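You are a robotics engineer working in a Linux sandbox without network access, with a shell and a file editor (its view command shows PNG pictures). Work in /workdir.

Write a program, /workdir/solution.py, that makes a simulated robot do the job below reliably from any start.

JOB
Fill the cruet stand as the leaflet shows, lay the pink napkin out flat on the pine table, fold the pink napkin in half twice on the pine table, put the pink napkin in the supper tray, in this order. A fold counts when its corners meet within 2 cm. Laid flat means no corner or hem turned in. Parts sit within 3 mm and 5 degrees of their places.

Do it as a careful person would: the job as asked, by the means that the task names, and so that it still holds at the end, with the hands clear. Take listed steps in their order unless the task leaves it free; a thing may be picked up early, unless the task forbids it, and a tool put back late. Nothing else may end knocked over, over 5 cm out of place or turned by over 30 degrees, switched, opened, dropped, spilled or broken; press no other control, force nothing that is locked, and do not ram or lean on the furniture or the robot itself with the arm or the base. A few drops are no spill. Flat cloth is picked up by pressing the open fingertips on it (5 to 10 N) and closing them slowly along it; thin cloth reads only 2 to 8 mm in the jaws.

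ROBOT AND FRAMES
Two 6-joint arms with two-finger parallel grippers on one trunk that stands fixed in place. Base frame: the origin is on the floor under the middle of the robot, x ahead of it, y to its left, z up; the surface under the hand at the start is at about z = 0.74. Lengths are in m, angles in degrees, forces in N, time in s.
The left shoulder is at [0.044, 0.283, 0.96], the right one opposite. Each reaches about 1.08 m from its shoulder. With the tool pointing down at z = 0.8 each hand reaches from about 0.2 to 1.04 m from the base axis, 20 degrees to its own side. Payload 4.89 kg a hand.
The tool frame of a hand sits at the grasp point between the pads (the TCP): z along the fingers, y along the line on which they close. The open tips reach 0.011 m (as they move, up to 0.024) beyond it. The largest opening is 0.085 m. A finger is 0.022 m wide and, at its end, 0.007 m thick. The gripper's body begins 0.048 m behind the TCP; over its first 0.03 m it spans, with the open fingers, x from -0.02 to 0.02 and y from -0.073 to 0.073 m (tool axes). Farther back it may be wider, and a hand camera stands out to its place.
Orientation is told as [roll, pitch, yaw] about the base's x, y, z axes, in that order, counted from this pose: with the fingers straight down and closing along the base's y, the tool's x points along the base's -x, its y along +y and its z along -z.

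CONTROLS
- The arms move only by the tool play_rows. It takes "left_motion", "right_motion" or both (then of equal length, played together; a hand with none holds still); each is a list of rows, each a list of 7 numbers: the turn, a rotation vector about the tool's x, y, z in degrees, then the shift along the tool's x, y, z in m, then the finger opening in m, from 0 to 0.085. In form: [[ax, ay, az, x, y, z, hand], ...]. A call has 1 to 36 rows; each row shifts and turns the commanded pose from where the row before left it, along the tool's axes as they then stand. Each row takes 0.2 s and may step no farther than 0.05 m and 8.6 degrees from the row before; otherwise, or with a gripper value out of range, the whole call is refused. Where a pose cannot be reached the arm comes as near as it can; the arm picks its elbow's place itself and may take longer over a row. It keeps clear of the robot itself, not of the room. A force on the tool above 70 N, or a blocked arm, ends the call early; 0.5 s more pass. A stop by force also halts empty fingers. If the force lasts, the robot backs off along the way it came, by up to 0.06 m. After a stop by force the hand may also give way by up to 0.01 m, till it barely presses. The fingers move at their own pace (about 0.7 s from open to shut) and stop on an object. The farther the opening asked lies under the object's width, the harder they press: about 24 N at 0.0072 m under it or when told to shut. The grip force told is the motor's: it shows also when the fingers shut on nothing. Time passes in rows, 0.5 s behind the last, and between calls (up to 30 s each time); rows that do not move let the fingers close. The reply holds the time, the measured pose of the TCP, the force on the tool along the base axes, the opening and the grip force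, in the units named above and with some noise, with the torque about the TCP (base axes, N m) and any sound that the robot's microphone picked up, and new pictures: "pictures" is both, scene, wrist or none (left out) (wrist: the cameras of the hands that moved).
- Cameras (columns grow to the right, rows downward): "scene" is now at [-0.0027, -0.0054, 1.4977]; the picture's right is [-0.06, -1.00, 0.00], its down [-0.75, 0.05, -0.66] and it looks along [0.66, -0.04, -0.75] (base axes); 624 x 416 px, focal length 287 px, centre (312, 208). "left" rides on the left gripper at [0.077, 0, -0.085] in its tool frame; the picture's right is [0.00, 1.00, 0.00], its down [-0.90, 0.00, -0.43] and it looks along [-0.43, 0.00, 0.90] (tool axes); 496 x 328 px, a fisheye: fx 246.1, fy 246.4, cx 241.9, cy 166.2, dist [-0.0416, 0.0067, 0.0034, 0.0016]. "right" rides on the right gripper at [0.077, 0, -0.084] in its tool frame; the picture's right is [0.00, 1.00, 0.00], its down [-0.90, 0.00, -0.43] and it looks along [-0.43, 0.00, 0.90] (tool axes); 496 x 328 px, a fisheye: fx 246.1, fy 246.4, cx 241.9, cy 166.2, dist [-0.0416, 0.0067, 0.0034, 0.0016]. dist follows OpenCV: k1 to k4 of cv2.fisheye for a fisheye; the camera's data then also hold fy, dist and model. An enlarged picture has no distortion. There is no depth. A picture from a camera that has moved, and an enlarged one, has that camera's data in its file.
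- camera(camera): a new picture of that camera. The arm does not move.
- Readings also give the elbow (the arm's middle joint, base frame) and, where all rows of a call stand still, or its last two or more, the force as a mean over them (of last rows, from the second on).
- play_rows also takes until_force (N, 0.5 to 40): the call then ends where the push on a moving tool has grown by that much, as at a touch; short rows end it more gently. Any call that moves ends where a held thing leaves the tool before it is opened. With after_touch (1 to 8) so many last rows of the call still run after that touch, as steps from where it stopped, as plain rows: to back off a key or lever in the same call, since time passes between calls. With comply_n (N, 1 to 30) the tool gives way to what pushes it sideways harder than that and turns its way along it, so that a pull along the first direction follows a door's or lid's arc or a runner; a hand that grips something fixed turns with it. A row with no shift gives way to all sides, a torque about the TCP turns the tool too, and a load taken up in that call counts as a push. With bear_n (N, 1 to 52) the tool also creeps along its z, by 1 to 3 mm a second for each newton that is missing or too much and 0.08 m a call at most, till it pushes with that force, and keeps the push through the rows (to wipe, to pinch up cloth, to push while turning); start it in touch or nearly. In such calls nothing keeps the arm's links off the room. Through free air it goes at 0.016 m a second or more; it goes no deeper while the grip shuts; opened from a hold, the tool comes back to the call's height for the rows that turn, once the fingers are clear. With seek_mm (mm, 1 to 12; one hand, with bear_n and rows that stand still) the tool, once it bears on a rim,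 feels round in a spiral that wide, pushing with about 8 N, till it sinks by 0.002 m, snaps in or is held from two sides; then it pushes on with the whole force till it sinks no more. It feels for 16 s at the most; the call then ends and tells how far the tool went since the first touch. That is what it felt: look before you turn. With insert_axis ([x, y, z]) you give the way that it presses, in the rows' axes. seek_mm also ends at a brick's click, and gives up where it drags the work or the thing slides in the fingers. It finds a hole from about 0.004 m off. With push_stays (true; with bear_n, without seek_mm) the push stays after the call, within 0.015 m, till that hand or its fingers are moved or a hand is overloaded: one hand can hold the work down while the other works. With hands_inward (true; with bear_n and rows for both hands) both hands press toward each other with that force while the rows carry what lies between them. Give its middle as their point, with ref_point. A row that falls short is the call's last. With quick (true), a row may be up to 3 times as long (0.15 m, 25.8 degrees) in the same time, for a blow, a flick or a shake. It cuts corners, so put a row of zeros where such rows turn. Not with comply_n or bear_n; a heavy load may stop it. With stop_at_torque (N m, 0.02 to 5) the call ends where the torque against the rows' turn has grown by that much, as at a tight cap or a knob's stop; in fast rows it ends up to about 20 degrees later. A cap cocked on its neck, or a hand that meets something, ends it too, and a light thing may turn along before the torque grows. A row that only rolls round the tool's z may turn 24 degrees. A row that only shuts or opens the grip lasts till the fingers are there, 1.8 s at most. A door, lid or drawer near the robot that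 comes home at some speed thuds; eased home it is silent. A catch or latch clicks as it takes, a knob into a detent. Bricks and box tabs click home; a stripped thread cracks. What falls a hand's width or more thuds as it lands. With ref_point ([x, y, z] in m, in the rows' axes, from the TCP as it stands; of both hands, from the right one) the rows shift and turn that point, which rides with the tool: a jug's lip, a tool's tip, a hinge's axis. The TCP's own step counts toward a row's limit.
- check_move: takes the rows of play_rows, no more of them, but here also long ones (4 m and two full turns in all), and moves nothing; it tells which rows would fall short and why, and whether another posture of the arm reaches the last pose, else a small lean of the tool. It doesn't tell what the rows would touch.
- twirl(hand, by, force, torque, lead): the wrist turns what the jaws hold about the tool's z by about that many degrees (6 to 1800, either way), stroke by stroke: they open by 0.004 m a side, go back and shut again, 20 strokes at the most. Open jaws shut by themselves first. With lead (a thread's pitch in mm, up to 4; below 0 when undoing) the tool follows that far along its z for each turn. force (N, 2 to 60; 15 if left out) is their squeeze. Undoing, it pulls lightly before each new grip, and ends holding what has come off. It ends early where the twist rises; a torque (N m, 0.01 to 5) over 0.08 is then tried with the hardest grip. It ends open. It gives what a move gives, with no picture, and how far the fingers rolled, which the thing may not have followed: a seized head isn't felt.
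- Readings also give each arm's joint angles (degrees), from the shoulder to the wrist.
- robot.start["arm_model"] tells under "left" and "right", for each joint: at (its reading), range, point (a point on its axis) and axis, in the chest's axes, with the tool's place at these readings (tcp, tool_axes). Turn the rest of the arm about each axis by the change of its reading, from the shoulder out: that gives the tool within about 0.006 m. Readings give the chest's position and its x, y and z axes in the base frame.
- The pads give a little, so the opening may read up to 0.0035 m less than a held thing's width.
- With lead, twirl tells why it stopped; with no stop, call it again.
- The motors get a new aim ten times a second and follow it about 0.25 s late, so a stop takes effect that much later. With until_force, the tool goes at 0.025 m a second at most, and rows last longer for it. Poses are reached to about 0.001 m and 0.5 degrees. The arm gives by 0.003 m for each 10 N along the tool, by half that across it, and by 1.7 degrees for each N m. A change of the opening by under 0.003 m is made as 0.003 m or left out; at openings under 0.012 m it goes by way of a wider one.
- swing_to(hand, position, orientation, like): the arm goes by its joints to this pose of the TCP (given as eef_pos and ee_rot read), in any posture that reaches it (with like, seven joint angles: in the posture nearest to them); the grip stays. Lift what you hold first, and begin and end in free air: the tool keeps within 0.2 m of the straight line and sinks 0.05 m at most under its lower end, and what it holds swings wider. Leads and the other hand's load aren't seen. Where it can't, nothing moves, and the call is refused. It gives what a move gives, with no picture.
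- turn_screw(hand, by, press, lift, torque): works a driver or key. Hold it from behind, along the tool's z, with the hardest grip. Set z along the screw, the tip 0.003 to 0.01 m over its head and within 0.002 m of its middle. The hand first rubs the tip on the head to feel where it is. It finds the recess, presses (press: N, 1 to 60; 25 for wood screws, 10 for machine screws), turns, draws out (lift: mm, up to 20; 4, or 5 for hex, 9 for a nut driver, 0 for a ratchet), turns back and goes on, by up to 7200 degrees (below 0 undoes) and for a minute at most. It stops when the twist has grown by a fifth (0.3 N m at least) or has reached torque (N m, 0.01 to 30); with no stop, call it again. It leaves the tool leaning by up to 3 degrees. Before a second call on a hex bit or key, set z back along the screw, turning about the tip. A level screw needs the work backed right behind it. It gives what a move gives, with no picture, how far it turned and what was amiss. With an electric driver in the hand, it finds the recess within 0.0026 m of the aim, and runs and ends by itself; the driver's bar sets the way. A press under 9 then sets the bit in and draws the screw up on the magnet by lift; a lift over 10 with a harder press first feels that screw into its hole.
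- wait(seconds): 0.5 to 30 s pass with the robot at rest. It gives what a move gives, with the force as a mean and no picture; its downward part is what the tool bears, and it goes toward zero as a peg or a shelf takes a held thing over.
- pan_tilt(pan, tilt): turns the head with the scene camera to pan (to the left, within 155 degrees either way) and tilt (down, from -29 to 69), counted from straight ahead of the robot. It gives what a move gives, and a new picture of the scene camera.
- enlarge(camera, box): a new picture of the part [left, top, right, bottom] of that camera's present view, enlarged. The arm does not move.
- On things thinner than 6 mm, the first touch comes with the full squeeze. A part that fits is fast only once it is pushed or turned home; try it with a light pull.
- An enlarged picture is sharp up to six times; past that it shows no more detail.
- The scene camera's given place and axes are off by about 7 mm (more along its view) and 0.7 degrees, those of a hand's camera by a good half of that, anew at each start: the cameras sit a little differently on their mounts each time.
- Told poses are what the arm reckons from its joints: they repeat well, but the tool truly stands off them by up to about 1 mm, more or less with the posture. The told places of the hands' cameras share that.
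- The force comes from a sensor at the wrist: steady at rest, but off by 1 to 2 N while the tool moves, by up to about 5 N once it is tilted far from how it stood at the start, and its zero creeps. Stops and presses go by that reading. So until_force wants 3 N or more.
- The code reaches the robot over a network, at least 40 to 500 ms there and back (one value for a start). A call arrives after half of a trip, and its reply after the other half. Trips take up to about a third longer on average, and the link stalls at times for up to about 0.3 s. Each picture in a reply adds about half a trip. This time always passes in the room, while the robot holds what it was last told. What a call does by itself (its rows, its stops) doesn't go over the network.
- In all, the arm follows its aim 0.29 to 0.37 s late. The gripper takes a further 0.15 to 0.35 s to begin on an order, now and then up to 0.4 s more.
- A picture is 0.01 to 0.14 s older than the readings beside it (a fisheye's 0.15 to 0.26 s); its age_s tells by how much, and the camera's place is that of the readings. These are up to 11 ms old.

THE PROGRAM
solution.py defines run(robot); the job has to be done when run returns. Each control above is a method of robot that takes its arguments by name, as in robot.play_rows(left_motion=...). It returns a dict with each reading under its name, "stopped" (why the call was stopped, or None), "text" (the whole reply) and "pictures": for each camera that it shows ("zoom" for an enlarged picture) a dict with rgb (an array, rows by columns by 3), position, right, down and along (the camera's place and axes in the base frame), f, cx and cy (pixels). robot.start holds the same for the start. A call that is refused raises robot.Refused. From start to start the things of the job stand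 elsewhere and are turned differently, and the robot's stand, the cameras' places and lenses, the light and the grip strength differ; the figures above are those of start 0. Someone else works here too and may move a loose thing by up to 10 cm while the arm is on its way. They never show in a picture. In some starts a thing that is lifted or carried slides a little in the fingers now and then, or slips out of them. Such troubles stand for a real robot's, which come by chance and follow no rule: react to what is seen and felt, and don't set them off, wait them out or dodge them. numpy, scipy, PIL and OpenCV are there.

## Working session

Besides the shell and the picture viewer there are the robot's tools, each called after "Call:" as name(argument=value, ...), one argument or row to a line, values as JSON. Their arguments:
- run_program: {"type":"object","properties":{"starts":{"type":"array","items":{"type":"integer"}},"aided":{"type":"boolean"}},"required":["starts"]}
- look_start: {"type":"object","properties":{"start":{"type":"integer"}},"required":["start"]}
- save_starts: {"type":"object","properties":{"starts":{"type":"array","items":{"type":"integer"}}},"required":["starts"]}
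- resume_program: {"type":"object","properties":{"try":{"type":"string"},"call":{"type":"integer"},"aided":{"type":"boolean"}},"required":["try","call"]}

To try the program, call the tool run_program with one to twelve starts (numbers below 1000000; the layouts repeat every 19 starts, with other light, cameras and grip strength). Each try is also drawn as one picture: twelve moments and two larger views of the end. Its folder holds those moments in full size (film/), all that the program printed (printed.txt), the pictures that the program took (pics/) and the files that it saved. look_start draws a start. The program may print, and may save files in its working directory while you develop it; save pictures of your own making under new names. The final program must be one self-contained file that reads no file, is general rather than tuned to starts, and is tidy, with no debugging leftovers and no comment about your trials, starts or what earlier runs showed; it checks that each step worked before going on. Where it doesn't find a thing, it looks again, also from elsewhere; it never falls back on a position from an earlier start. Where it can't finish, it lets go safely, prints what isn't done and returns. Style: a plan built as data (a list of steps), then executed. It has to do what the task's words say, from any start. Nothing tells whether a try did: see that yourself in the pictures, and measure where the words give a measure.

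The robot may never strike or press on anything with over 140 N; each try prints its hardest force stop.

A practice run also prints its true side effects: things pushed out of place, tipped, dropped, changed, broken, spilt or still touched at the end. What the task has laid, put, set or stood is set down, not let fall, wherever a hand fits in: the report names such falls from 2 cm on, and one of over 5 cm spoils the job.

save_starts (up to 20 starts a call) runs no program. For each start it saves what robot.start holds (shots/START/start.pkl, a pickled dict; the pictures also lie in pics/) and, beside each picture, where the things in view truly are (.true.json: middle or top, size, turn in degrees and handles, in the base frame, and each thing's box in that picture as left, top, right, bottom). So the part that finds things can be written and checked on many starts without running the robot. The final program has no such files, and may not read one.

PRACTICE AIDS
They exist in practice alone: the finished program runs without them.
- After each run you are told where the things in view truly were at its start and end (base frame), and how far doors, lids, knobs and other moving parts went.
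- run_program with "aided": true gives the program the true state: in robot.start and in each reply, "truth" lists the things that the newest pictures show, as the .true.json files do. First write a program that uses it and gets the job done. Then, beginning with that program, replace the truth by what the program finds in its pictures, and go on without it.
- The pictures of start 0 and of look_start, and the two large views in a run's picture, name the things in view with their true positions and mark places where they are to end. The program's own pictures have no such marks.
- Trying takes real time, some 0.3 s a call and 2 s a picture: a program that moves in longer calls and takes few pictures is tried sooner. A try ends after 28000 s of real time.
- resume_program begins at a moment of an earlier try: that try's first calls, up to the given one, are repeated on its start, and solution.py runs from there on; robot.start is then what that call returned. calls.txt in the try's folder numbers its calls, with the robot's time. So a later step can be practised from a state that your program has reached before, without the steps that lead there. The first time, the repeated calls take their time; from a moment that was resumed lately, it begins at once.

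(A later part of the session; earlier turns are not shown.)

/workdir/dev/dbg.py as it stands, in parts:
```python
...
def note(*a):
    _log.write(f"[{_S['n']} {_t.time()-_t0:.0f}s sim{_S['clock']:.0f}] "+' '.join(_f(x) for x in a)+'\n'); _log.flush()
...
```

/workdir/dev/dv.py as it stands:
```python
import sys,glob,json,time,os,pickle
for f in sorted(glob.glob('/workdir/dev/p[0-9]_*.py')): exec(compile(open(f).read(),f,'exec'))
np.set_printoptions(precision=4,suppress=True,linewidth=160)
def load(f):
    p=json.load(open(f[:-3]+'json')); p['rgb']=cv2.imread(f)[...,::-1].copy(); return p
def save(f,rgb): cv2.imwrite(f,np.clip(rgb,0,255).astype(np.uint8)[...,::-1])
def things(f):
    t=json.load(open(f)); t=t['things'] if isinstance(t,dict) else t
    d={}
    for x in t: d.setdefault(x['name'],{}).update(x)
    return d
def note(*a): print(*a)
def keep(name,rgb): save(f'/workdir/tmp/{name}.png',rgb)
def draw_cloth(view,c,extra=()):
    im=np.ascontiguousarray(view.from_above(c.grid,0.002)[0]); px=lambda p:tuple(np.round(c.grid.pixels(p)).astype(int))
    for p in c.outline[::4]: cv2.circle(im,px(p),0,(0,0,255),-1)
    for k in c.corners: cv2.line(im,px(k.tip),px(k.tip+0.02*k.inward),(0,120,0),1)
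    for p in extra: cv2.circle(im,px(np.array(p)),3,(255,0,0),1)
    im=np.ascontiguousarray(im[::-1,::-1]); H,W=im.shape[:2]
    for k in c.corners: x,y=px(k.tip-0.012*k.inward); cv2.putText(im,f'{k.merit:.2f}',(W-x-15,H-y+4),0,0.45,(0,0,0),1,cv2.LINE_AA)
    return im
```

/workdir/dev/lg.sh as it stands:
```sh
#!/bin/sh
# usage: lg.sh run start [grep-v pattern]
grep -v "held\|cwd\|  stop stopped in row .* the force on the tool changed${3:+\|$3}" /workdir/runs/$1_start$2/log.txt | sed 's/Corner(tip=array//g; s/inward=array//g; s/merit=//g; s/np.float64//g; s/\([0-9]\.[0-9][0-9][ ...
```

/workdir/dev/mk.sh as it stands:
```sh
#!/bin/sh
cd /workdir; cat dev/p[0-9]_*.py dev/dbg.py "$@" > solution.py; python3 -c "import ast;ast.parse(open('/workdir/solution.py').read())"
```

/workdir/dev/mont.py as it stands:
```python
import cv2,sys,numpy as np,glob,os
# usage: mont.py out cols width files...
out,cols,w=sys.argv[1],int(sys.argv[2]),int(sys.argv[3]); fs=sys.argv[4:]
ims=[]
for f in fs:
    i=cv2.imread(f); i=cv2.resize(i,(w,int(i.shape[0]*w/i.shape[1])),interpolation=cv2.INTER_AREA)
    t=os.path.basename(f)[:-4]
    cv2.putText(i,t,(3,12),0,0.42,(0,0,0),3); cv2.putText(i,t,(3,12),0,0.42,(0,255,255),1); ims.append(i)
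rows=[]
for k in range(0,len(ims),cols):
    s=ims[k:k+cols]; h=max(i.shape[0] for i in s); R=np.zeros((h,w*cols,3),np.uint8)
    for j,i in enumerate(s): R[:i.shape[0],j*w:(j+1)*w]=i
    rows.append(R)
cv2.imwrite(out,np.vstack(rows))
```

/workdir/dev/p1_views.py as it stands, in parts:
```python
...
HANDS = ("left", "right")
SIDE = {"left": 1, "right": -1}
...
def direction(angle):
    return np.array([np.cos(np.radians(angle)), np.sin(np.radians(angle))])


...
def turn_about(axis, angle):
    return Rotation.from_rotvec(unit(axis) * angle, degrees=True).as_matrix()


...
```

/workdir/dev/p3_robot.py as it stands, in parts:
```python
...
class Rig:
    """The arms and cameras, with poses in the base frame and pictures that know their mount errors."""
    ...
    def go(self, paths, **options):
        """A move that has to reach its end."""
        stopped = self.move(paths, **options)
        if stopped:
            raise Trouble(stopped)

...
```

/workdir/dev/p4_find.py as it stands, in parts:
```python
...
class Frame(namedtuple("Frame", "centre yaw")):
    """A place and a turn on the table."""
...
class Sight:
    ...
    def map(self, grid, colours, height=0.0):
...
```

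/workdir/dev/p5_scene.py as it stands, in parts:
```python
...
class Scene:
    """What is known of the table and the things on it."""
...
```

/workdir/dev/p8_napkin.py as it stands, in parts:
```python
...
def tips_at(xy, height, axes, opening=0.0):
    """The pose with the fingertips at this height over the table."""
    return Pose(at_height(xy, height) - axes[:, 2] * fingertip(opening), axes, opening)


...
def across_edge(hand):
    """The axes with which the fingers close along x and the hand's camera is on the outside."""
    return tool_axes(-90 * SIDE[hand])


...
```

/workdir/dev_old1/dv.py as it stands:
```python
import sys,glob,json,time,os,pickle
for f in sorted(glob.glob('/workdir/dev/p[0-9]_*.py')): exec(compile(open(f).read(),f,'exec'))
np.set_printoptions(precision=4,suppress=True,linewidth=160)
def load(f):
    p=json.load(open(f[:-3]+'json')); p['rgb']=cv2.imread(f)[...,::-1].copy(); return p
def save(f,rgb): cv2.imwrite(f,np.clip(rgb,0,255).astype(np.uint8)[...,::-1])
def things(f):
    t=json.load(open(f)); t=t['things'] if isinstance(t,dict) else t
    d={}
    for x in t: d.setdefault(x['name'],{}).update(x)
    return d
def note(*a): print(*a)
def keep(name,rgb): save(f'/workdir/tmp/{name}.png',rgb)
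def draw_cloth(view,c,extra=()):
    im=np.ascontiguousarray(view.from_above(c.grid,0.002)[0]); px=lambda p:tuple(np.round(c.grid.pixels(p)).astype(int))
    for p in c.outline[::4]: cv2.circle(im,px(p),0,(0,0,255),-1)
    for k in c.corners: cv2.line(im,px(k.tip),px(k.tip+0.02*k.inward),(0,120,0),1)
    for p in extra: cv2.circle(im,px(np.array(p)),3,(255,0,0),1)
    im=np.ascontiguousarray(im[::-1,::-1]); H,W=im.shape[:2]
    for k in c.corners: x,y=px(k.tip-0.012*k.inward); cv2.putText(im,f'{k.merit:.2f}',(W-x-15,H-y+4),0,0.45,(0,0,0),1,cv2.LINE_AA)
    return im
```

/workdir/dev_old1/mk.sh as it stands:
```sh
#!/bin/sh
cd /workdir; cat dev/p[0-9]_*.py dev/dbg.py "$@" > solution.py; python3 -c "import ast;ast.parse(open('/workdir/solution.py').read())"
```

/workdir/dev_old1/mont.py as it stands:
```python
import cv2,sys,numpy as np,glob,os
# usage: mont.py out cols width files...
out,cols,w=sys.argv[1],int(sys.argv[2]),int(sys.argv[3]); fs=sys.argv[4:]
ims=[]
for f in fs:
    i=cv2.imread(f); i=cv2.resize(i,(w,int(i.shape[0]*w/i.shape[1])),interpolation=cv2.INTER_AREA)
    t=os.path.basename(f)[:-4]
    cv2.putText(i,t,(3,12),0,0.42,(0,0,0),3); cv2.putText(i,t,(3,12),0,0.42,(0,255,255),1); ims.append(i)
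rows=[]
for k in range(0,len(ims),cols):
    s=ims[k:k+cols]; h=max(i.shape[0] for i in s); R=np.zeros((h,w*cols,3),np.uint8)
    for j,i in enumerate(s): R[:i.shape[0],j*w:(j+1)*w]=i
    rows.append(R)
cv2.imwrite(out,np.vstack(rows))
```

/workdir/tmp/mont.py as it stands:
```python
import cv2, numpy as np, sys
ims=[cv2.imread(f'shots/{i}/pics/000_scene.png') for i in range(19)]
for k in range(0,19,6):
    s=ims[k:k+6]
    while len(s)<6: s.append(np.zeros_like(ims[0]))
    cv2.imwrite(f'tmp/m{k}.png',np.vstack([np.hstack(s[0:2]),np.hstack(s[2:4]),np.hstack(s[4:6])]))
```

```bash
cd /workdir && for s in 6 5 8; do echo == $s; W=150 dev/lg.sh 040 $s "corner seen\|TRUE\|pair\|taut\|lean" | cut -d']' -f2- | head -34; done
```

```text
== 6
 bed Frame(centre=array([0.4,0. ]),yaw=(-0.012)) -0.002
 STEP spread_napkin
 CLOTH area 0.366 open 0.31 top 0.8 [[566,133,1],[643,51,1],[529,-70,1],[421,70,1]] gaps [112,206,158,166,223,177]
   flat? [0.205 0.154 0.120 0.214] 0.032 [0.68,0.42,0.11,0.0] 1.09
   pinch left 0.04 0.002
 CLOTH area 0.295 open 0.37 top 0.797 [[576,154,1],[643,51,1],[497,-62,1],[466,139,20]] gaps [123,230,113,185,199,204]
   pinch right 0.04 0.001
 CLOTH area 0.947 open 0.84 top 0.764 [[449,190,1],[401,-115,1],[639,-117,1],[679,119,1]] gaps [309,361,241,238,363,239]
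   flat? [0.306 0.278 0.297 0.277] 0.010 [0.87,0.87,0.15,0.41] 1.014
 CLOTH area 1.102 open 0.99 top 0.77 [[721,154,1],[701,-153,30],[390,-145,-3],[406,159,4]] gaps [309,446,315,313,430,305]
   flat? [0.301 0.341 0.311 0.313] 0.021 [0.61,0.92,0.51,0.81] 0.988
 CLOTH area 1.104 open 0.98 top 0.787 [[400,143,1],[425,-172,1],[719,-126,47],[716,154,10]] gaps [316,420,316,301,437,282]
 CLOTH area 1.101 open 0.98 top 0.787 [[400,143,1],[425,-172,1],[719,-126,47],[716,154,10]] gaps [316,420,316,301,437,282]
   flat? [0.314  0.328 0.317 0.324] 0.017 [0.78,0.85,0.14,0.83] 0.961
 CLOTH area 1.09 open 0.98 top 0.761 [[718,155,1],[721,-147,18],[411,-169,1],[404,139,4]] gaps [302,446,314,311,427,308]
   flat? [0.306 0.350 0.343 0.311] 0.034 [0.65,0.69,0.0,0.87] 0.912
 CLOTH area 1.108 open 0.97 top 0.791 [[402,155,1],[406,-158,1],[710,-132,51],[716,152,11]] gaps [313,424,314,309,439,287]
   flat? [0.311 0.357 0.336 0.325] 0.033 [0.82,0.88,0.0,0.76] 0.900
 TROUBLE the napkin does not lie flat
 STEP spread_napkin
 CLOTH area 1.099 open 0.99 top 0.766 [[716,156,1],[711,-151,26],[404,-165,1],[401,146,4]] gaps [308,448,315,308,430,311]
   flat? [0.309 0.328 0.311 0.313] 0.019 [0.72,0.82,0.75,0.83] 0.990
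 CLOTH area 1.117 open 0.97 top 0.788 [[402,155,1],[406,-160,1],[711,-137,48],[717,154,8]] gaps [315,428,315,309,442,294]
 CLOTH area 1.116 open 0.97 top 0.788 [[402,155,1],[406,-160,1],[711,-137,48],[717,154,8]] gaps [315,428,315,309,442,294]
   flat? [0.313 0.415 0.440 0.320] 0.085 [0.82,0.85,0.0,0.73] 0.724
 CLOTH area 1.102 open 0.98 top 0.766 [[717,156,1],[718,-147,26],[407,-166,1],[403,145,4]] gaps [304,447,314,313,430,311]
   flat? [0.31   0.344 0.320 0.313] 0.028 [0.75,0.79,0.05,0.81] 0.956
 CLOTH area 1.111 open 0.99 top 0.781 [[404,157,1],[407,-157,1],[716,-146,41],[721,151,8]] gaps [314,437,317,312,440,299]
   flat? [0.312  0.356 0.334 0.324] 0.032 [0.8,0.88,0.0,0.73] 0.907
 CLOTH area 1.09 open 0.97 top 0.767 [[717,155,1],[724,-146,21],[418,-176,1],[403,135,4]] gaps [302,446,315,308,427,311]
 CLOTH area 1.09 open 0.97 top 0.767 [[717,155,1],[724,-146,21],[418,-176,1],[403,135,4]] gaps [302,446,315,308,427,311]
   flat? [0.311 0.403 0.450 0.312] 0.087 [0.66,0.83,0.0,0.79] 0.718
 CLOTH area 1.116 open 0.97 top 0.787 [[403,156,1],[407,-158,1],[713,-140,47],[718,154,8]] gaps [314,431,315,310,441,297]
 CLOTH area 1.115 open 0.97 top 0.787 [[403,156,1],[407,-158,1],[713,-140,47],[718,154,8]] gaps [314,431,315,310,441,297]
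== 5
 bed Frame(centre=array([ 0.349,-0.150]),yaw=(0.063)) 0.015
 STEP spread_napkin
 CLOTH area 0.317 open 0.28 top 0.802 [[555,-40,1],[612,-120,1],[481,-241,1],[393,-103,1]] gaps [98,214,174,178,220,164]
   flat? [0.168 0.207 0.118 0.189] 0.030 [0.73,0.57,0.06,0.4] 0.975
   pinch left 0.04 0.002
 CLOTH area 0.254 open 0.38 top 0.801 [[556,-40,1],[612,-120,1],[471,-242,1],[414,-15,23]] gaps [98,219,146,186,225,235]
   pinch right 0.04 0
   pinch right 0.046 0.002
 CLOTH area 0.884 open 0.81 top 0.761 [[388,-2,1],[401,-313,1],[619,-282,3],[628,-24,13]] gaps [311,363,241,220,368,258]
   flat? [0.311  0.273 0.258 0.282] 0.024 [0.84,0.64,0.16,0.63] 1.005
 TROUBLE the left hand fell short
 STEP spread_napkin
 CLOTH area 0.893 open 0.81 top 0.762 [[330,6,-7],[332,-305,-3],[553,-280,3],[572,-19,14]] gaps [311,363,244,222,374,262]
   flat? [0.309 0.268 0.281 0.279] 0.014 [0.89,0.8,0.28,0.64] 0.991
   pinch left 0.04 0.002
 CLOTH area 0.894 open 0.8 top 0.8 [[366,24,1],[333,-290,-1],[554,-286,3],[603,-57,60]] gaps [316,363,257,221,362,241]
   pinch right 0.04 0.002
 CLOTH area 0.902 open 0.81 top 0.765 [[393,4,1],[404,-310,1],[635,-303,1],[635,-20,24]] gaps [314,391,244,231,371,284]
   flat? [0.313 0.273 0.258 0.282] 0.024 [0.79,0.89,0.21,0.49] 1.023
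 TROUBLE the left hand fell short
 STEP spread_napkin
 CLOTH area 0.896 open 0.82 top 0.764 [[330,7,-8],[330,-306,-4],[560,-309,1],[571,-22,24]] gaps [313,391,245,230,374,288]
   flat? [0.310 0.269 0.262 0.278] 0.022 [0.89,0.81,0.2,0.45] 1.028
   pinch left 0.04 0.002
 CLOTH area 0.856 open 0.77 top 0.808 [[395,41,1],[338,-269,0],[562,-307,1],[593,-52,64]] gaps [315,386,228,227,341,264]
   pinch right 0.04 0.002
 CLOTH area 0.915 open 0.82 top 0.766 [[409,8,1],[420,-304,1],[629,-292,10],[657,-1,7]] gaps [312,372,248,210,385,292]
   flat? [0.311 0.269 0.268  0.282] 0.016 [0.84,0.88,0.06,0.27] 1.03
 TROUBLE the left hand fell short
 END
== 8
 bed Frame(centre=array([0.450,0.009]),yaw=(0.232)) -0.010
 STEP spread_napkin
 CLOTH area 0.279 open 0.24 top 0.804 [[669,-18,1],[739,-109,1],[617,-198,1],[544,-100,1]] gaps [115,187,149,151,195,122]
 CLOTH area 0.276 open 0.24 top 0.804 [[669,-18,1],[739,-109,1],[617,-198,1],[544,-100,1]] gaps [115,187,149,151,195,122]
   flat? [0.168 0.152 0.160 0.157] 0.042 [0.74,0.34,0.39,0.09] 0.974
   pinch left 0.04 0.002
 CLOTH area 0.251 open 0.31 top 0.804 [[691,4,1],[739,-109,1],[592,-185,1],[567,0,23]] gaps [123,213,126,165,205,188]
   pinch right 0.04 0.001
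 CLOTH area 0.913 open 0.78 top 0.779 [[523,190,10],[440,-40,-1],[736,-125,20],[730,133,13]] gaps [245,380,215,309,338,258]
   flat? [0.280 0.328 0.270 0.258] 0.016 [0.58,0.85,0.9,0.28] 1.017
 CLOTH area 0.956 open 0.82 top 0.781 [[766,130,1],[736,-115,2],[480,-149,1],[455,107,1]] gaps [247,400,312,258,358,257]
   flat? [0.282  0.286 0.269 0.327] 0.023 [0.4,0.94,0.55,0.4] 1.013
   pinch right 0.04 0.001
   pinch right 0.046 0.001
 CLOTH area 0.600 open 0.81 top 0.784 [[740,92,1],[734,-150,6],[461,-120,25],[438,88,-10]] gaps [242,351,302,275,380,212]
   pinch left 0.04 0.002
 CLOTH area 0.782 open 0.67 top 0.767 [[514,148,5],[494,-102,1],[721,-117,5],[709,96,1]] gaps [251,336,202,228,292,213]
   flat? [0.280 0.272 0.262 0.257 ] 0.024 [0.63,0.72,0.35,0.31] 0.978
 CLOTH area 1 open 0.86 top 0.771 [[764,123,1],[760,-122,8],[447,-123,1],[448,119,0]] gaps [245,401,316,313,394,242]
   flat? [0.270 0.322  0.274 0.327] 0.018 [0.5,0.67,0.57,0.31] 1.009
 CLOTH area 1.005 open 0.86 top 0.779 [[448,111,4],[461,-140,1],[764,-123,15],[756,111,19]] gaps [251,393,308,304,388,234]
   flat? [0.281 0.317 0.242  0.326] 0.025 [0.62,0.77,0.86,0.16] 1.062
 TROUBLE the napkin does not lie flat
 STEP spread_napkin
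 CLOTH area 1.008 open 0.87 top 0.772 [[767,122,1],[767,-123,7],[452,-128,1],[451,120,1]] gaps [245,402,316,315,399,248]
   flat? [0.276 0.322 0.272 0.332] 0.019 [0.57,0.83,0.64,0.34] 1.001
 CLOTH area 1.004 open 0.85 top 0.769 [[446,114,5],[457,-138,1],[751,-123,16],[754,118,23]] gaps [252,386,309,295,393,241]
   flat? [0.282  0.306 0.273 0.334] 0.015 [0.61,0.81,0.62,0.74] 1.011
 CLOTH area 1.012 open 0.87 top 0.772 [[765,124,2],[767,-122,8],[451,-132,1],[449,116,1]] gaps [246,405,316,316,397,248]
   flat? [0.277 0.325 0.274 0.333] 0.019 [0.57,0.9,0.63,0.33] 0.993
 CLOTH area 0.999 open 0.86 top 0.77 [[447,121,5],[451,-133,1],[748,-124,17],[756,117,20]] gaps [254,388,309,298,395,241]
   flat? [0.282 0.310 0.247 0.329] 0.023 [0.57,0.78,0.76,0.18] 1.05
 CLOTH area 1.011 open 0.87 top 0.772 [[766,124,2],[768,-123,8],[452,-131,1],[449,118,1]] gaps [247,405,317,316,400,249]
   flat? [0.278 0.324  0.274 0.333] 0.019 [0.59,0.89,0.59,0.35] 0.994
```

```bash
cd /workdir && python3 dev/mont.py tmp/m.png 6 300 $(ls runs/040_start8/k*cloth* | sed -n '4,9p') $(ls runs/040_start6/k*cloth* | sed -n '3,8p') $(ls runs/040_start14/k*cloth* | tail -9) $(ls runs/040_start18/k*cloth* | tail -9)
```

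```text
(no output)
```

View /workdir/tmp/m.png

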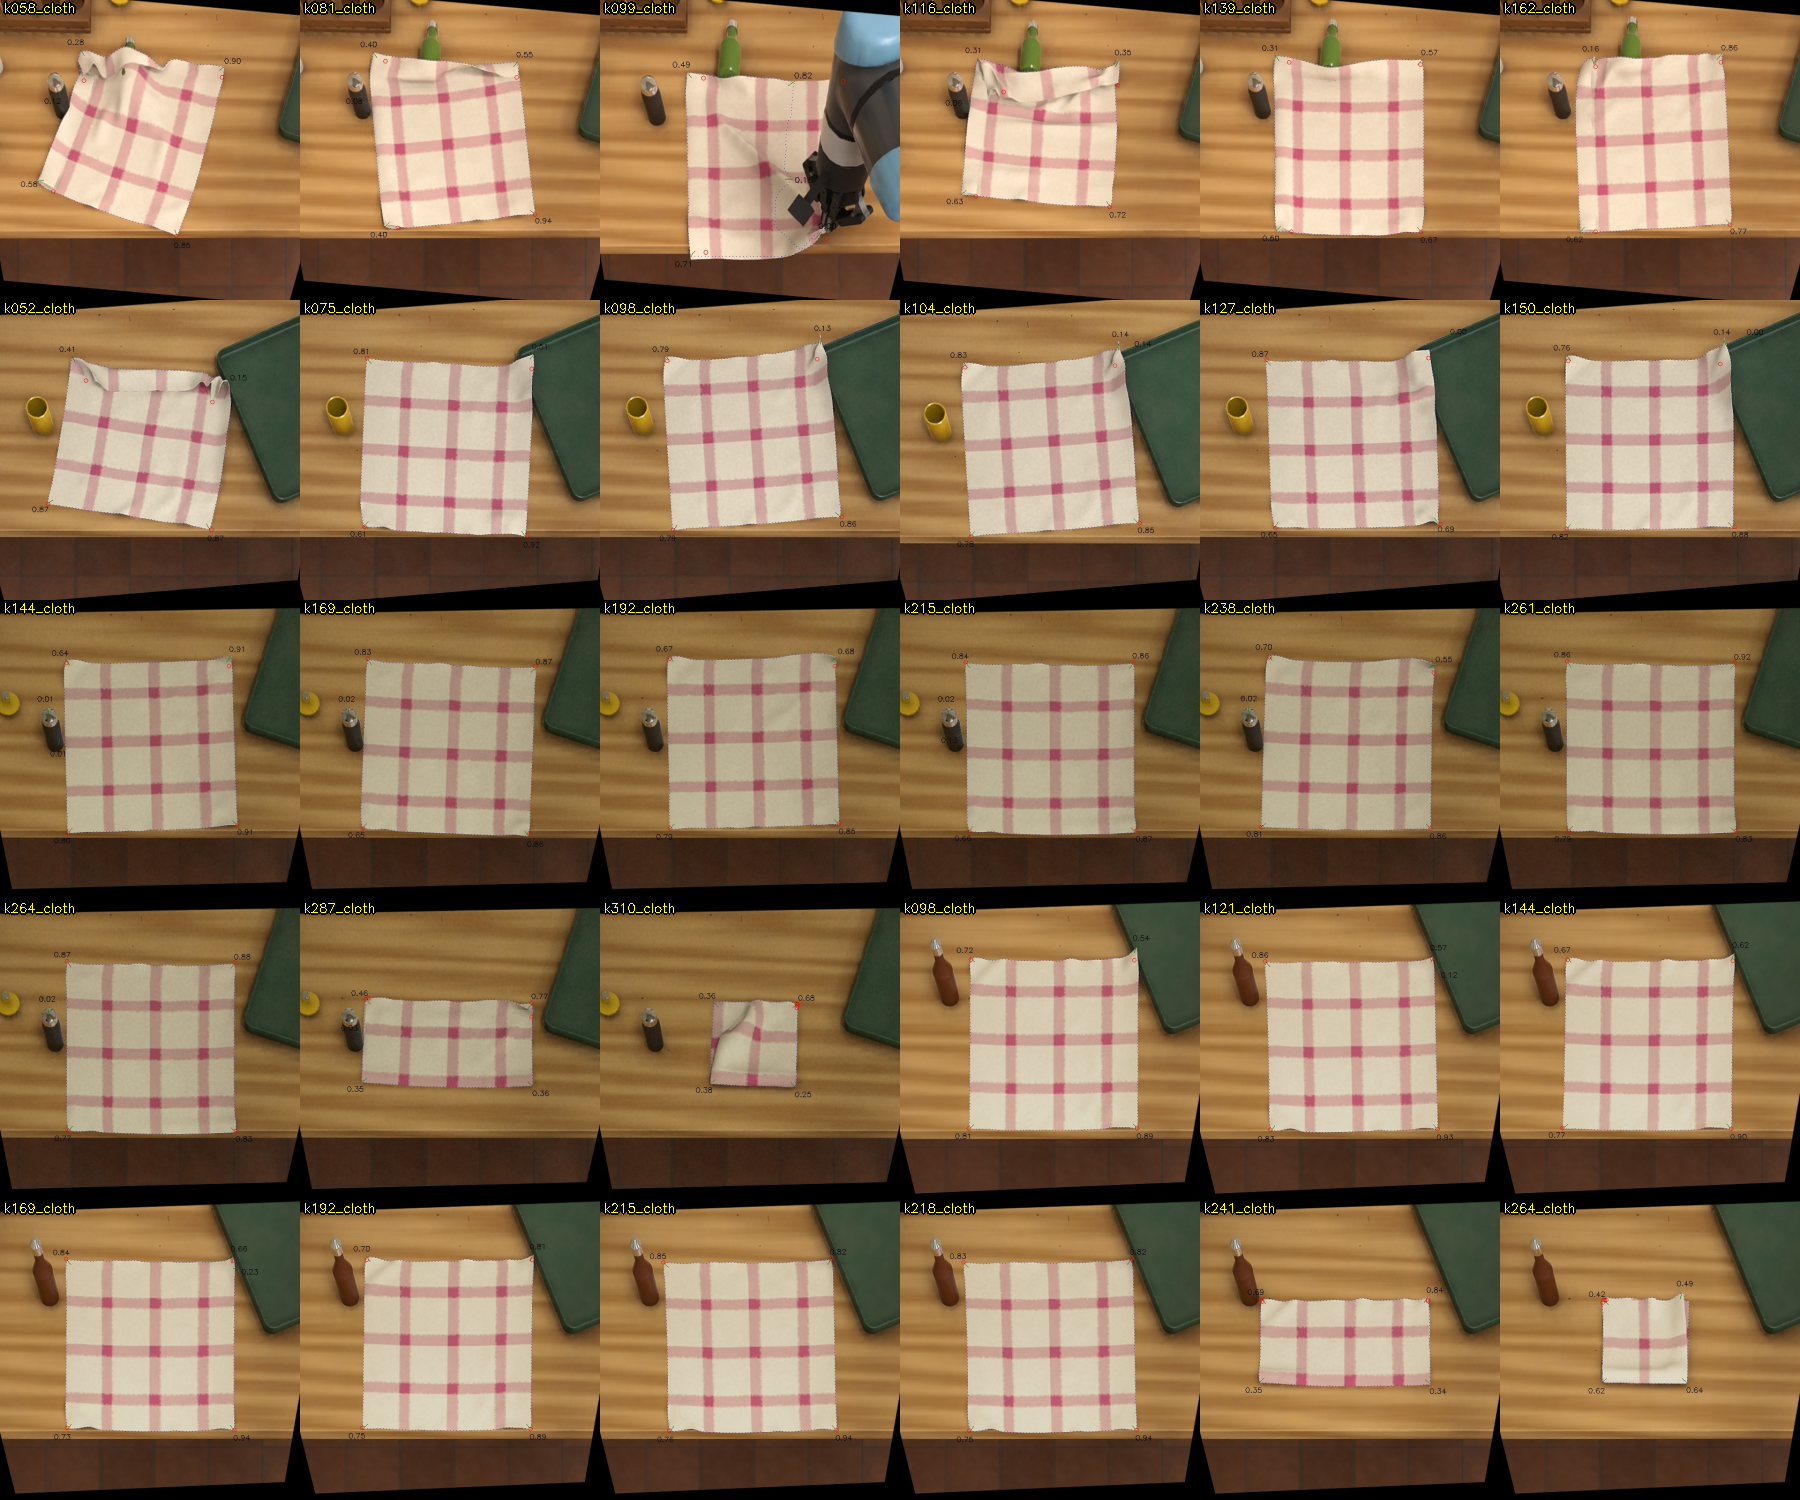

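```bash
cd /workdir && for s in 2 18 14; do dev/lg.sh 040 $s | grep -B3 "TRUE landed" | grep "corner seen"; done; dev/lg.sh 040 14 | grep "flat?"; grep -B2 -A1 "fell short" runs/040_start5/log.txt | head -3 | cut -c1-200;  sed -n '66,72p' runs/040_start5/moves.txt | cut -c1-330; python3 dev/mont.py tmp/m.png 5 330 $(ls runs/040_start2/k*corner* | tail -5) $(ls runs/040_start18/k*corner* | tail -5) $(ls runs/040_start14/k*corner* | tail -5) $(ls runs/040_start2/k*cloth* | tail -2)
```

```text
[93 492s]   corner seen-expected [7,4] true-expected [[6,3,1],[-40,-9,54]]
[94 494s]   corner seen-expected [12,5] true-expected [[13,5,1],[-44,4,52]]
[117 658s]   corner seen-expected [3,13] true-expected [[-35,11,53],[1,14,1],[4,-2,6],[-36,-12,54]]
[233 1199s]   corner seen-expected [0,0] true-expected [[1,0,1]]
[234 1201s]   corner seen-expected [-2,0] true-expected [[-2,1,1]]
[257 1312s]   corner seen-expected [2,4] true-expected [[-41,1,59],[3,4,1],[3,6,7],[-35,-5,55]]
[279 1471s]   corner seen-expected [4,-2] true-expected [[2,-3,1],[-34,-16,62]]
[280 1474s]   corner seen-expected [2,-2] true-expected [[3,-1,1]]
[303 1628s]   corner seen-expected [3,-11] true-expected [[5,-10,1],[-24,15,36],[0,-11,1]]
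[26 103s]   flat? [0.205 0.201 0.108 0.158] 0.026 [0.78,0.47,0.06,0.06] 1.034
[52 273s]   flat? [0.315 0.266 0.287 0.270] 0.037 [0.77,0.85,0.29,0.58] 1.016
[75 411s]   flat? [0.308  0.310 0.314 0.312] 0.007 [0.56,0.86,0.8,0.88] 1.02
[98 540s]   flat? [0.315 0.311 0.307  0.322] 0.010 [0.84,0.9,0.94,0.66] 0.999
[121 668s]   flat? [0.309  0.313 0.313 0.314] 0.046 [0.67,0.89,0.82,0.83] 1.023
[144 787s]   flat? [0.316 0.315 0.308  0.323] 0.045 [0.8,0.91,0.91,0.64] 1.011
[169 920s]   flat? [0.310 0.315 0.314 0.315] 0.044 [0.65,0.86,0.87,0.83] 1.023
[192 1074s]   flat? [0.315 0.312 0.312 0.323] 0.007 [0.79,0.85,0.68,0.67] 1.003
[215 1178s]   flat? [0.312 0.316 0.313 0.313] 0.045 [0.66,0.87,0.86,0.84] 1.017
[238 1278s]   flat? [0.316 0.307 0.310 0.322] 0.044 [0.81,0.86,0.55,0.7] 1.022
[261 1383s]   flat? [0.313 0.314 0.313 0.315] 0.005 [0.79,0.83,0.92,0.86] 1.003
[64 373s sim139]   corner seen-expected [0, 1] true-expected [[1, 2, 1]]
[69 405s sim148]   TRUE slid [[330, 6, -7], [332, -305, -3], [553, -280, 3], [572, -19, 14]] gaps [311, 363, 244, 222, 374, 262] top 0.762 tips [[362, -26, 56], [363, -274, 58]]
[71 410s sim152] TROUBLE the left hand fell short
41 t91.3 play_rows right_motion=1 R [0.4833, -0.2148, 0.7653] [0.3, 0.0, -0.9] F[-0.8, 1.0, 11.4] w0.0 g28.0 
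42 t92.9 play_rows right_motion=3 R [0.4826, -0.2146, 0.7859] [0.2, 0.1, -1.0] F[0.7, 0.2, -0.7] w0.0 g27.2 
43 t95.0 play_rows right_motion=1 R [0.4826, -0.2146, 0.7859] [0.2, 0.2, -1.0] F[0.5, 0.1, -0.7] w0.04 g0.1 
44 t96.7 play_rows right_motion=3 R [0.4825, -0.2157, 0.8192] [0.2, 0.2, -1.0] F[0.5, 0.4, -0.5] w0.04 g0.0 
45 t99.1 play_rows right_motion=6 R [0.4829, -0.2211, 0.8535] [0.2, 0.2, -1.0] F[0.5, -0.9, -0.6] w0.046 g0.0 
46 t99.1 camera camera=right  
47 t101.8 play_rows right_motion=5 R [0.4834, -0.214, 0.768] [0.1, -0.1, 3.5] F[0.9, 0.4, 0.0] w0.046 g0.0 
```

View /workdir/tmp/m.png

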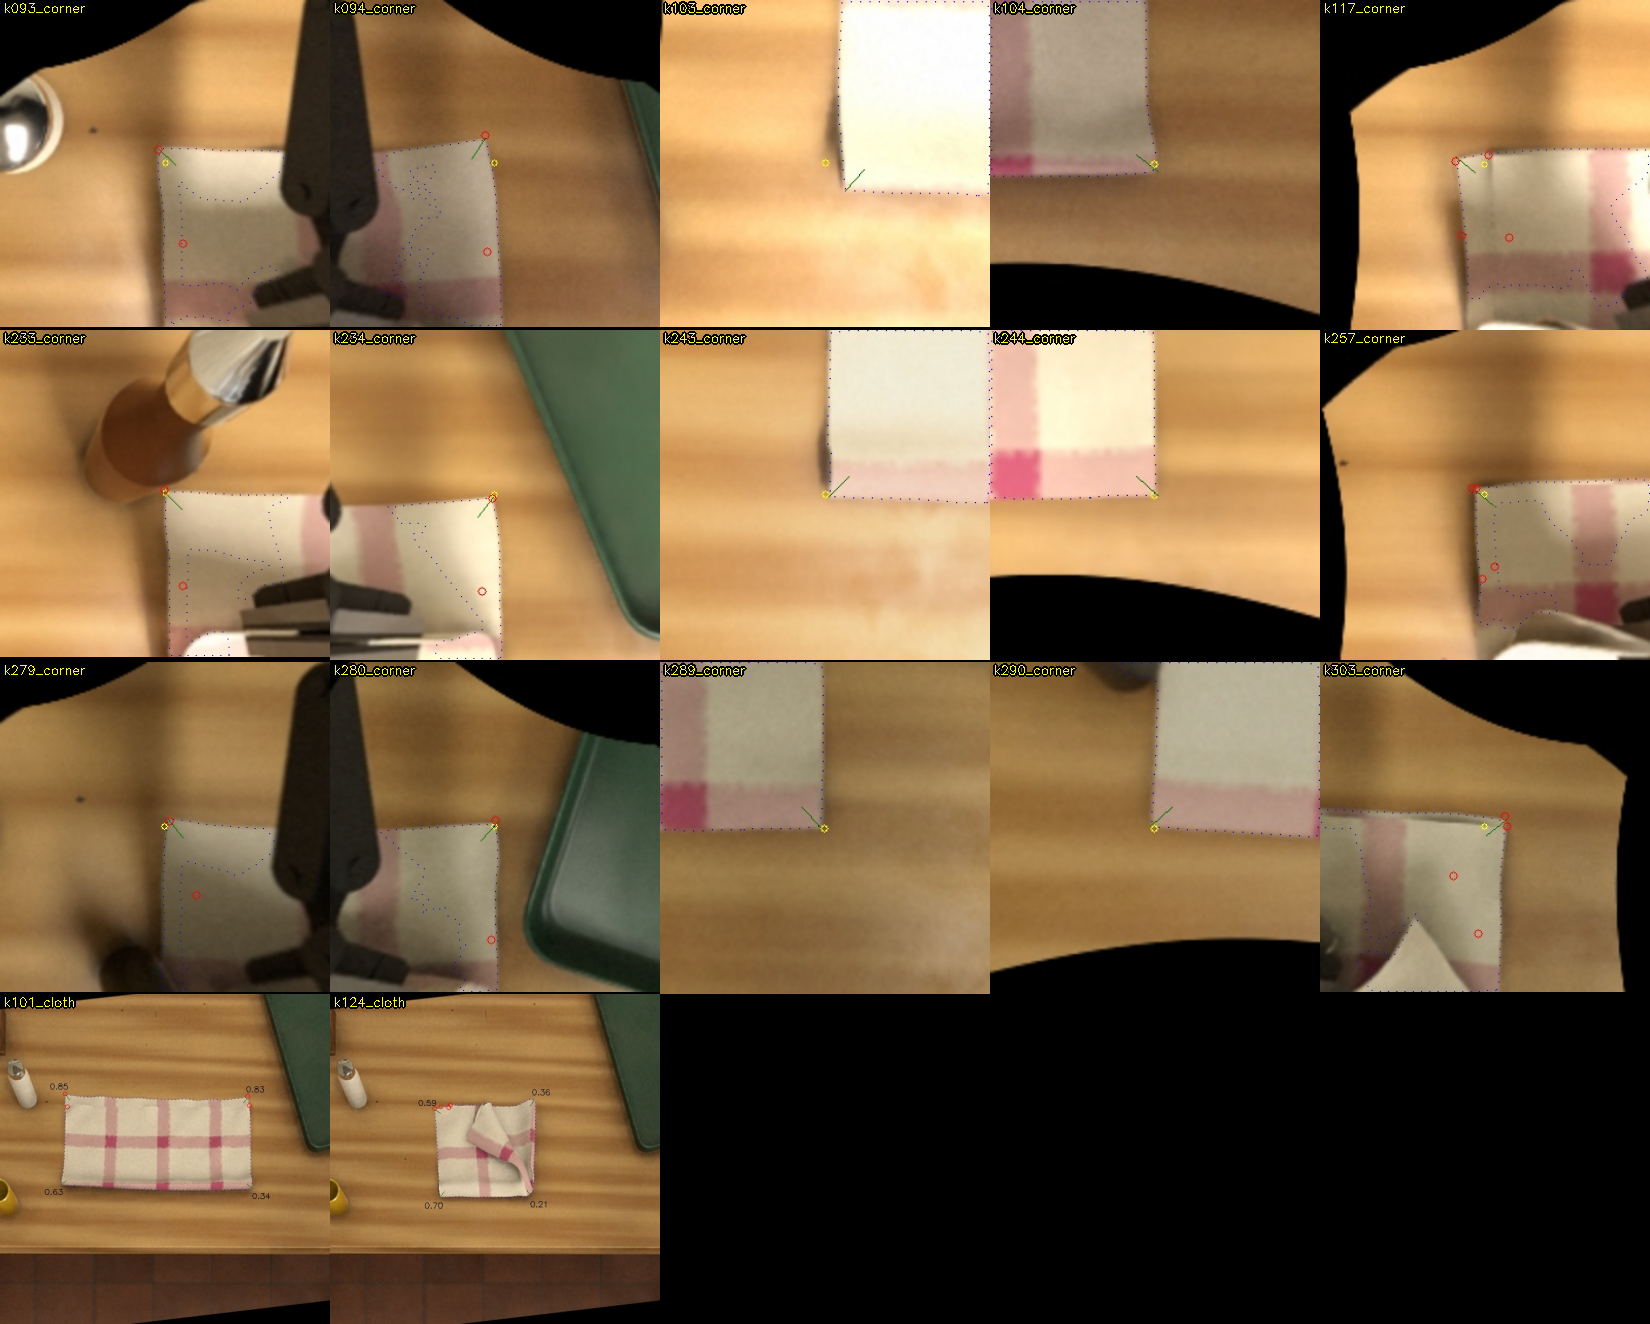

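```bash
cd /workdir && grep -n "left_motion" runs/040_start5/moves.txt | sed -n '38,44p' | cut -c1-330; cat > dev/x11.py <<'E'
def _run(robot):
    scene=Scene(Rig(robot)); rig=scene.rig; scene.table=Frame(np.array([0.7,0.0]),0.0); scene.wood={}
    def rows(hand,goal):
        a=rig.aim[hand]; turn=Rotation.from_matrix(a.axes.T@goal.axes).as_rotvec(degrees=True); shift=a.axes.T@(goal.position-a.position)
        return [[float(v) for v in (*turn,*shift,goal.opening)]]
    def pose(hand,x,y,h,lean,roll,op=0.085):
        inward=direction(-lean)*op/2
        return tips_at([x+inward[0],y],h+inward[1],turn_about([0,1,0],lean)@turn_about([1,0,0],-roll*SIDE[hand])@across_edge(hand),op)
    rig.go({h:[pose(h,0.42,0.2*SIDE[h],0.12,0,0)] for h in HANDS})
    first=1
    for edge in (0.35,0.40):
      for mid in (0.0,-0.06,-0.12,-0.18,0.06):
        for half,roll in ((0.137,0),(0.06,0),(0.06,6),(0.06,12)):
            out=[]
            for lean in (-30,-25,-20,-15):
                r=robot.check_move(**{h+'_motion':rows(h,pose(h,edge-0.032,mid+half*SIDE[h],0.06,lean,roll))+[[0,0,0,*map(float,pose(h,0,0,0,lean,roll).axes.T@[0.01,0,-0.09]),0.085]] for h in HANDS})
                if first: note(r); first=0
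                t=r['text']; out.append(t)
            note(edge,mid,half,roll,*[t.replace('\n',' ')[:int(_os.environ.get('W',400))] + ' || ' for t in out])
E
sh dev/mk.sh dev/x11.py
```

```text
104:79 t168.8 play_rows left_motion=5 L [0.5804, -0.028, 0.7697] [-0.1, 0.1, -76.4] F[0.4, 0.1, 0.5] w0.04 g0.0 
105:80 t171.2 play_rows left_motion=6 bear_n=10 L [0.5804, -0.0283, 0.7631] [-0.2, 0.1, -76.5] F[0.1, 1.9, 9.3] w0.0405 g1.4 
106:81 t174.3 play_rows left_motion=7 bear_n=10 L [0.5733, -0.0299, 0.7652] [0.1, -0.1, -76.3] F[0.1, 0.9, 11.4] w0.0064 g0.1 
107:82 t175.9 play_rows left_motion=1 L [0.5732, -0.03, 0.7651] [-0.3, 0.0, -76.3] F[0.4, 0.0, 11.4] w0.0023 g34.0 
108:83 t177.8 play_rows left_motion=3 L [0.5721, -0.0294, 0.7851] [-0.4, 0.1, -76.3] F[0.4, 0.0, -0.7] w0.0021 g33.7 
109:84 t179.7 play_rows left_motion=4 L [0.6013, -0.0557, 0.7949] [-0.3, 0.3, -45.4] F[-0.1, 0.2, -0.2] w0.0021 g33.2 
118:93 t198.9 play_rows left_motion=11 right_motion=11 L [0.41, -0.0351, 1.0859] [-0.3, 0.2, -45.4] F[0.3, 0.1, -0.1] w0.0021 g32.9 R [0.4101, -0.2655, 1.0864] [0.4, 0.2, 45.0] F[0.3, 0.2, 0.0] w0.0021 g34.8 
```

Call:
run_program(
  starts=[5],
  aided=true,
)

```text
start 5: the program ran to its end; ended at 86 s after 161 calls; force stops 0; side effects: none; picture: runs/041_start5/film.png
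truly, at the start (base frame, m): cruet stand middle [0.718, 0.204, 0.779], turned -103.0 degrees; salt pot middle [0.527, 0.038, 0.773], turned -116.0 degrees; pepper pot middle [0.402, 0.215, 0.773], turned -14.0 degrees; vinegar bottle middle [0.544, 0.417, 0.789], turned 176.0 degrees; oil bottle middle [0.737, 0.413, 0.789], turned -83.0 degrees; mustard pot middle [0.599, 0.203, 0.761], turned -162.0 degrees; mustard lid middle [0.48, 0.256, 0.753], turned 9.0 degrees; pink napkin middle [0.533, -0.117, 0.757], its own corners [[0.555, -0.04, 0.741], [0.612, -0.12, 0.741], [0.481, -0.241, 0.741], [0.393, -0.103, 0.741]], 28% lying open; pine table top [0.7, -0.07, 0.74], turned -90.0 degrees; supper tray top [0.573, -0.448, 0.744], turned -95.0 degrees; supper tray middle [0.573, -0.448, 0.749], turned -95.0 degrees
truly, at the end (base frame, m): cruet stand middle [0.718, 0.204, 0.779], turned -103.0 degrees; salt pot middle [0.527, 0.038, 0.773], turned -116.0 degrees; pepper pot middle [0.402, 0.215, 0.773], turned -14.0 degrees; vinegar bottle middle [0.544, 0.417, 0.789], turned 176.0 degrees; oil bottle middle [0.737, 0.413, 0.789], turned -83.0 degrees; mustard pot middle [0.599, 0.203, 0.761], turned -162.0 degrees; mustard lid middle [0.48, 0.256, 0.753], turned 9.0 degrees; pink napkin middle [0.533, -0.117, 0.757], its own corners [[0.555, -0.04, 0.741], [0.612, -0.12, 0.741], [0.481, -0.241, 0.741], [0.393, -0.103, 0.741]], 28% lying open; pine table top [0.7, -0.07, 0.74], turned -90.0 degrees; supper tray top [0.573, -0.448, 0.744], turned -95.0 degrees; supper tray middle [0.573, -0.448, 0.749], turned -95.0 degrees
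```

```bash
cd /workdir && sed -n 2,3p runs/041_start5/log.txt | cut -c1-900; grep -B1 -A1 "^7[01] " runs/040_start5/moves.txt | cut -c1-330; grep -n "^7[0-9] \|^8[0-9] " runs/040_start5/calls.txt | head -3; tail -n +3 runs/041_start5/log.txt | tr '|' '\n' | sed 's/^\[.*\] 0\.[0-9]* [-0-9.]* [0-9.]* [0-9]* //; s/[0-9.]\+/N/g' | sort | uniq -c | sort -rn | head -12 | cut -c1-420
```

```text
[2 3s sim3] {'stopped': None, 'text': 'every row is in reach', 'every row is in reach': '', 'truth': [{'name': 'cruet stand', 'centre': [0.718, 0.204, 0.779], 'size': [0.25, 0.072, 0.078], 'yaw': -103.0, 'tilt': 0, 'foot_top_z': [0.74, 0.818]}, {'name': 'salt pot', 'centre': [0.527, 0.038, 0.773], 'size': [0.032, 0.032, 0.067], 'yaw': -116.0, 'tilt': 0, 'foot_top_z': [0.74, 0.807]}, {'name': 'pepper pot', 'centre': [0.402, 0.215, 0.773], 'size': [0.032, 0.032, 0.067], 'yaw': -14.0, 'tilt': 0, 'foot_top_z': [0.74, 0.807]}, {'name': 'vinegar bottle', 'centre': [0.544, 0.417, 0.789], 'size': [0.036, 0.036, 0.098], 'yaw': 176.0, 'tilt': 0, 'foot_top_z': [0.74, 0.838]}, {'name': 'oil bottle', 'centre': [0.737, 0.413, 0.789], 'size': [0.036, 0.036, 0.098], 'yaw': -83.0, 'tilt': 0, 'foot_top_z': [0.74, 0.838]}, {'name': 'mustard pot', 'centre': [0.599, 0.203, 0.761], 'size': [0.04, 0.04, 0.042]
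[5 5s sim3] 0.35 0 0.137 0 every row is in reach ||  every row is in reach ||  every row is in reach ||  every row is in reach || 
69 t148.0 enlarge camera=scene box=[200, 100, 460, 300]  
70 t150.9 play_rows left_motion=9 right_motion=9 L [0.3495, -0.0142, 0.8283] [22.2, 0.0, -90.2] F[0.2, 0.3, -0.8] w0.0849 g0.0 R [0.3516, -0.2849, 0.8282] [-16.1, -0.4, 90.0] F[-0.3, -0.6, -0.2] w0.0851 g0.0 
71 t152.2 play_rows left_motion=6 right_motion=6 L [0.3496, -0.0134, 0.8112] [24.4, -0.2, -90.2] F[-0.2, 0.7, -0.4] w0.0849 g0.0 R [0.3514, -0.2848, 0.8284] [-16.1, -0.3, 90.0] F[0.1, 0.1, 0.3] w0.0851 g0.0 
72 t154.1 play_rows left_motion=1 right_motion=1 L [0.3498, -0.0132, 0.8102] [24.4, -0.2, -90.2] F[-0.2, 0.3, -0.2] w0.0499 g0.1 R [0.3514, -0.2848, 0.8284] [-16.1, -0.3, 90.0] F[-0.4, 0.1, -0.1] w0.0504 g0.1 
70:70 150.9 s play_rows
71:71 152.2 s play_rows
72:72 154.1 s play_rows
    160 
    106   every row is in reach 
     40  
     31 every row is in reach 
      4   right hand would fall short: row N, N (row N: the arm would meet the robot's body; short by N m and N degrees; another posture of the arm reaches the last pose) 
      3   right hand would fall short: row N, N (row N: the arm would meet the robot's body; short by N m and N degrees; no clear posture reaches the last pose from here; it does with the tool turned by [-N, N, -N] degrees about the base axes) 
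      3   right hand would fall short: row N (row N: the arm would meet the robot's body; short by N m and N degrees; another posture of the arm reaches the last pose) 
      2 right hand would fall short: row N, N (row N: the arm would meet the robot's body; short by N m and N degrees; no clear posture reaches the last pose from here; it does with the tool turned by [N, -N, N] degrees about the base axes) 
      2 right hand would fall short: row N, N (row N: the arm would meet the robot's body; short by N m and N degrees; no clear posture reaches the last pose from here; it does with the tool turned by [N, -N, -N] degrees about the base axes) 
      2 right hand would fall short: row N, N (row N: the arm would meet the robot's body; short by N m and N degrees; no clear posture reaches the last pose from here; it does with the tool turned by [-N, N, -N] degrees about the base axes) 
      2 right hand would fall short: row N, N (row N: the arm would meet the robot's body; short by N m and N degrees; another posture of the arm reaches the last pose) 
      1 right hand would fall short: row N (row N: the arm would meet the robot's body; short by N m and N degrees; another posture of the arm reaches the last pose) 
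```

```bash
cd /workdir && tail -n +3 runs/041_start5/log.txt | sed 's/^\[[^]]*\] //; s/every row is in reach/ok/g; s/hand would fall short: row [0-9, ]*(row [0-9]*://g; s/the arm would meet the robot.s body/BODY/g; s/; short by \([0-9.]*\) m and \([0-9.]*\) degrees[^|]*/ \1 \2 /g' | cut -c1-220
```

```text
0.35 0 0.137 0 ok ||  ok ||  ok ||  ok || 
0.35 0 0.06 0 ok ||  ok ||  ok ||  ok || 
0.35 0 0.06 6 ok ||  ok ||  ok ||  ok || 
0.35 0 0.06 12 ok ||  ok ||  ok ||  ok || 
0.35 -0.06 0.137 0 ok ||  ok ||  ok ||  ok || 
0.35 -0.06 0.06 0 ok ||  ok ||  ok ||  ok || 
0.35 -0.06 0.06 6 ok ||  ok ||  ok ||  ok || 
0.35 -0.06 0.06 12 ok ||  ok ||  ok ||  ok || 
0.35 -0.12 0.137 0 right  BODY 0.022 5.0 ||  right  BODY 0.012 2.0 ||  right  BODY 0.088 0.0 ||  ok || 
0.35 -0.12 0.06 0 ok ||  ok ||  ok ||  ok || 
0.35 -0.12 0.06 6 ok ||  ok ||  ok ||  ok || 
0.35 -0.12 0.06 12 right  BODY 0.013 3.0 ||  right  BODY 0.09 1.0 ||  ok ||  ok || 
0.35 -0.18 0.137 0 right  BODY 0.043 8.0 ||  right  BODY 0.032 5.0 ||  right  BODY 0.021 2.0 ||  right  BODY 0.006 1.0 || 
0.35 -0.18 0.06 0 right  BODY 0.016 4.0 ||  right  BODY 0.006 1.0 ||  ok ||  ok || 
0.35 -0.18 0.06 6 right  BODY 0.024 5.0 ||  right  BODY 0.015 3.0 ||  right  BODY 0.003 1.0 ||  ok || 
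0.35 -0.18 0.06 12 right  BODY 0.03 8.0 ||  right  BODY 0.02 4.0 ||  right  BODY 0.011 2.0 ||  right  BODY 0.086 0.0 || 
0.35 0.06 0.137 0 ok ||  ok ||  ok ||  ok || 
0.35 0.06 0.06 0 ok ||  ok ||  ok ||  ok || 
0.35 0.06 0.06 6 ok ||  ok ||  ok ||  ok || 
0.35 0.06 0.06 12 ok ||  ok ||  ok ||  ok || 
0.4 0 0.137 0 ok ||  ok ||  ok ||  ok || 
0.4 0 0.06 0 ok ||  ok ||  ok ||  ok || 
0.4 0 0.06 6 ok ||  ok ||  ok ||  ok || 
0.4 0 0.06 12 ok ||  ok ||  ok ||  ok || 
0.4 -0.06 0.137 0 ok ||  ok ||  ok ||  ok || 
0.4 -0.06 0.06 0 ok ||  ok ||  ok ||  ok || 
0.4 -0.06 0.06 6 ok ||  ok ||  ok ||  ok || 
0.4 -0.06 0.06 12 ok ||  ok ||  ok ||  ok || 
0.4 -0.12 0.137 0 ok ||  ok ||  ok ||  ok || 
0.4 -0.12 0.06 0 ok ||  ok ||  ok ||  ok || 
0.4 -0.12 0.06 6 ok ||  ok ||  ok ||  ok || 
0.4 -0.12 0.06 12 ok ||  ok ||  ok ||  ok || 
0.4 -0.18 0.137 0 right  BODY 0.019 4.0 ||  right  BODY 0.007 1.0 ||  ok ||  ok || 
0.4 -0.18 0.06 0 ok ||  ok ||  ok ||  ok || 
0.4 -0.18 0.06 6 right  BODY 0.091 1.0 ||  ok ||  ok ||  ok || 
0.4 -0.18 0.06 12 right  BODY 0.008 3.0 ||  right  BODY 0.083 0.0 ||  ok ||  ok || 
0.4 0.06 0.137 0 ok ||  ok ||  ok ||  ok || 
0.4 0.06 0.06 0 ok ||  ok ||  ok ||  ok || 
0.4 0.06 0.06 6 ok ||  ok ||  ok ||  ok || 
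0.4 0.06 0.06 12 ok ||  ok ||  ok ||  ok || 
END
```

```bash
cd /workdir && cat dev/room.py | head -30; python3 dev/lay.py
```

```text
exec(open('/workdir/dev/dv.py').read())
exec(open('/workdir/dev/lay.py').read().split("if __name__")[0].split('\n',1)[1])
class R: pass
def mk(i):
    d=layout(i); s=Scene(None); T=d['pine table']; s.table=Frame(np.array(T['top'][:2]),0.0)
    t=d['supper tray']; s.tray=Frame(np.array(t.get('centre',t.get('top'))[:2]),t['yaw']+90)
    k=d['cruet stand']; s.stand=Frame(np.array(k['centre'][:2]),k['yaw']+180); s.seated=list(PARTS); return s,T['top'][0]-0.34
def ax(h,lean,cam=1): return turn_about([0,1,0],lean)@tool_axes(-90*SIDE[h]*cam)
for i in range(19):
    s,xe=mk(i); posts=s.posts(); out=[]
    sq=Grid.around((0,0),0.151,0.015).xy.reshape(-1,2)
    for tipx,lean,z in ((None,0,0),(0.28,30,0.015),(0.28,15,0.02),(0.245,30,0.015),(0.17,30,0.015),(0.17,45,0.015)):
        best=(-1,0)
        for y in np.arange(-0.25,0.2,0.01):
            m=room_left(at_height(sq+[xe+0.153,y],0.0),posts)
            if tipx: m=min(m,*[room_left(hand_points(tips_at([xe+tipx,y+0.133*SIDE[h]],z,ax(h,lean),0.025)),posts) for h in HANDS])
            best=max(best,(round(m,3),round(-abs(y),2),round(y,2)))
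        out.append(f'{best[0]*1000:4.0f}@{best[-1]:5.2f}')
    print(i,round(xe,2),round(wrap(s.stand.yaw)),' '.join(out))
```

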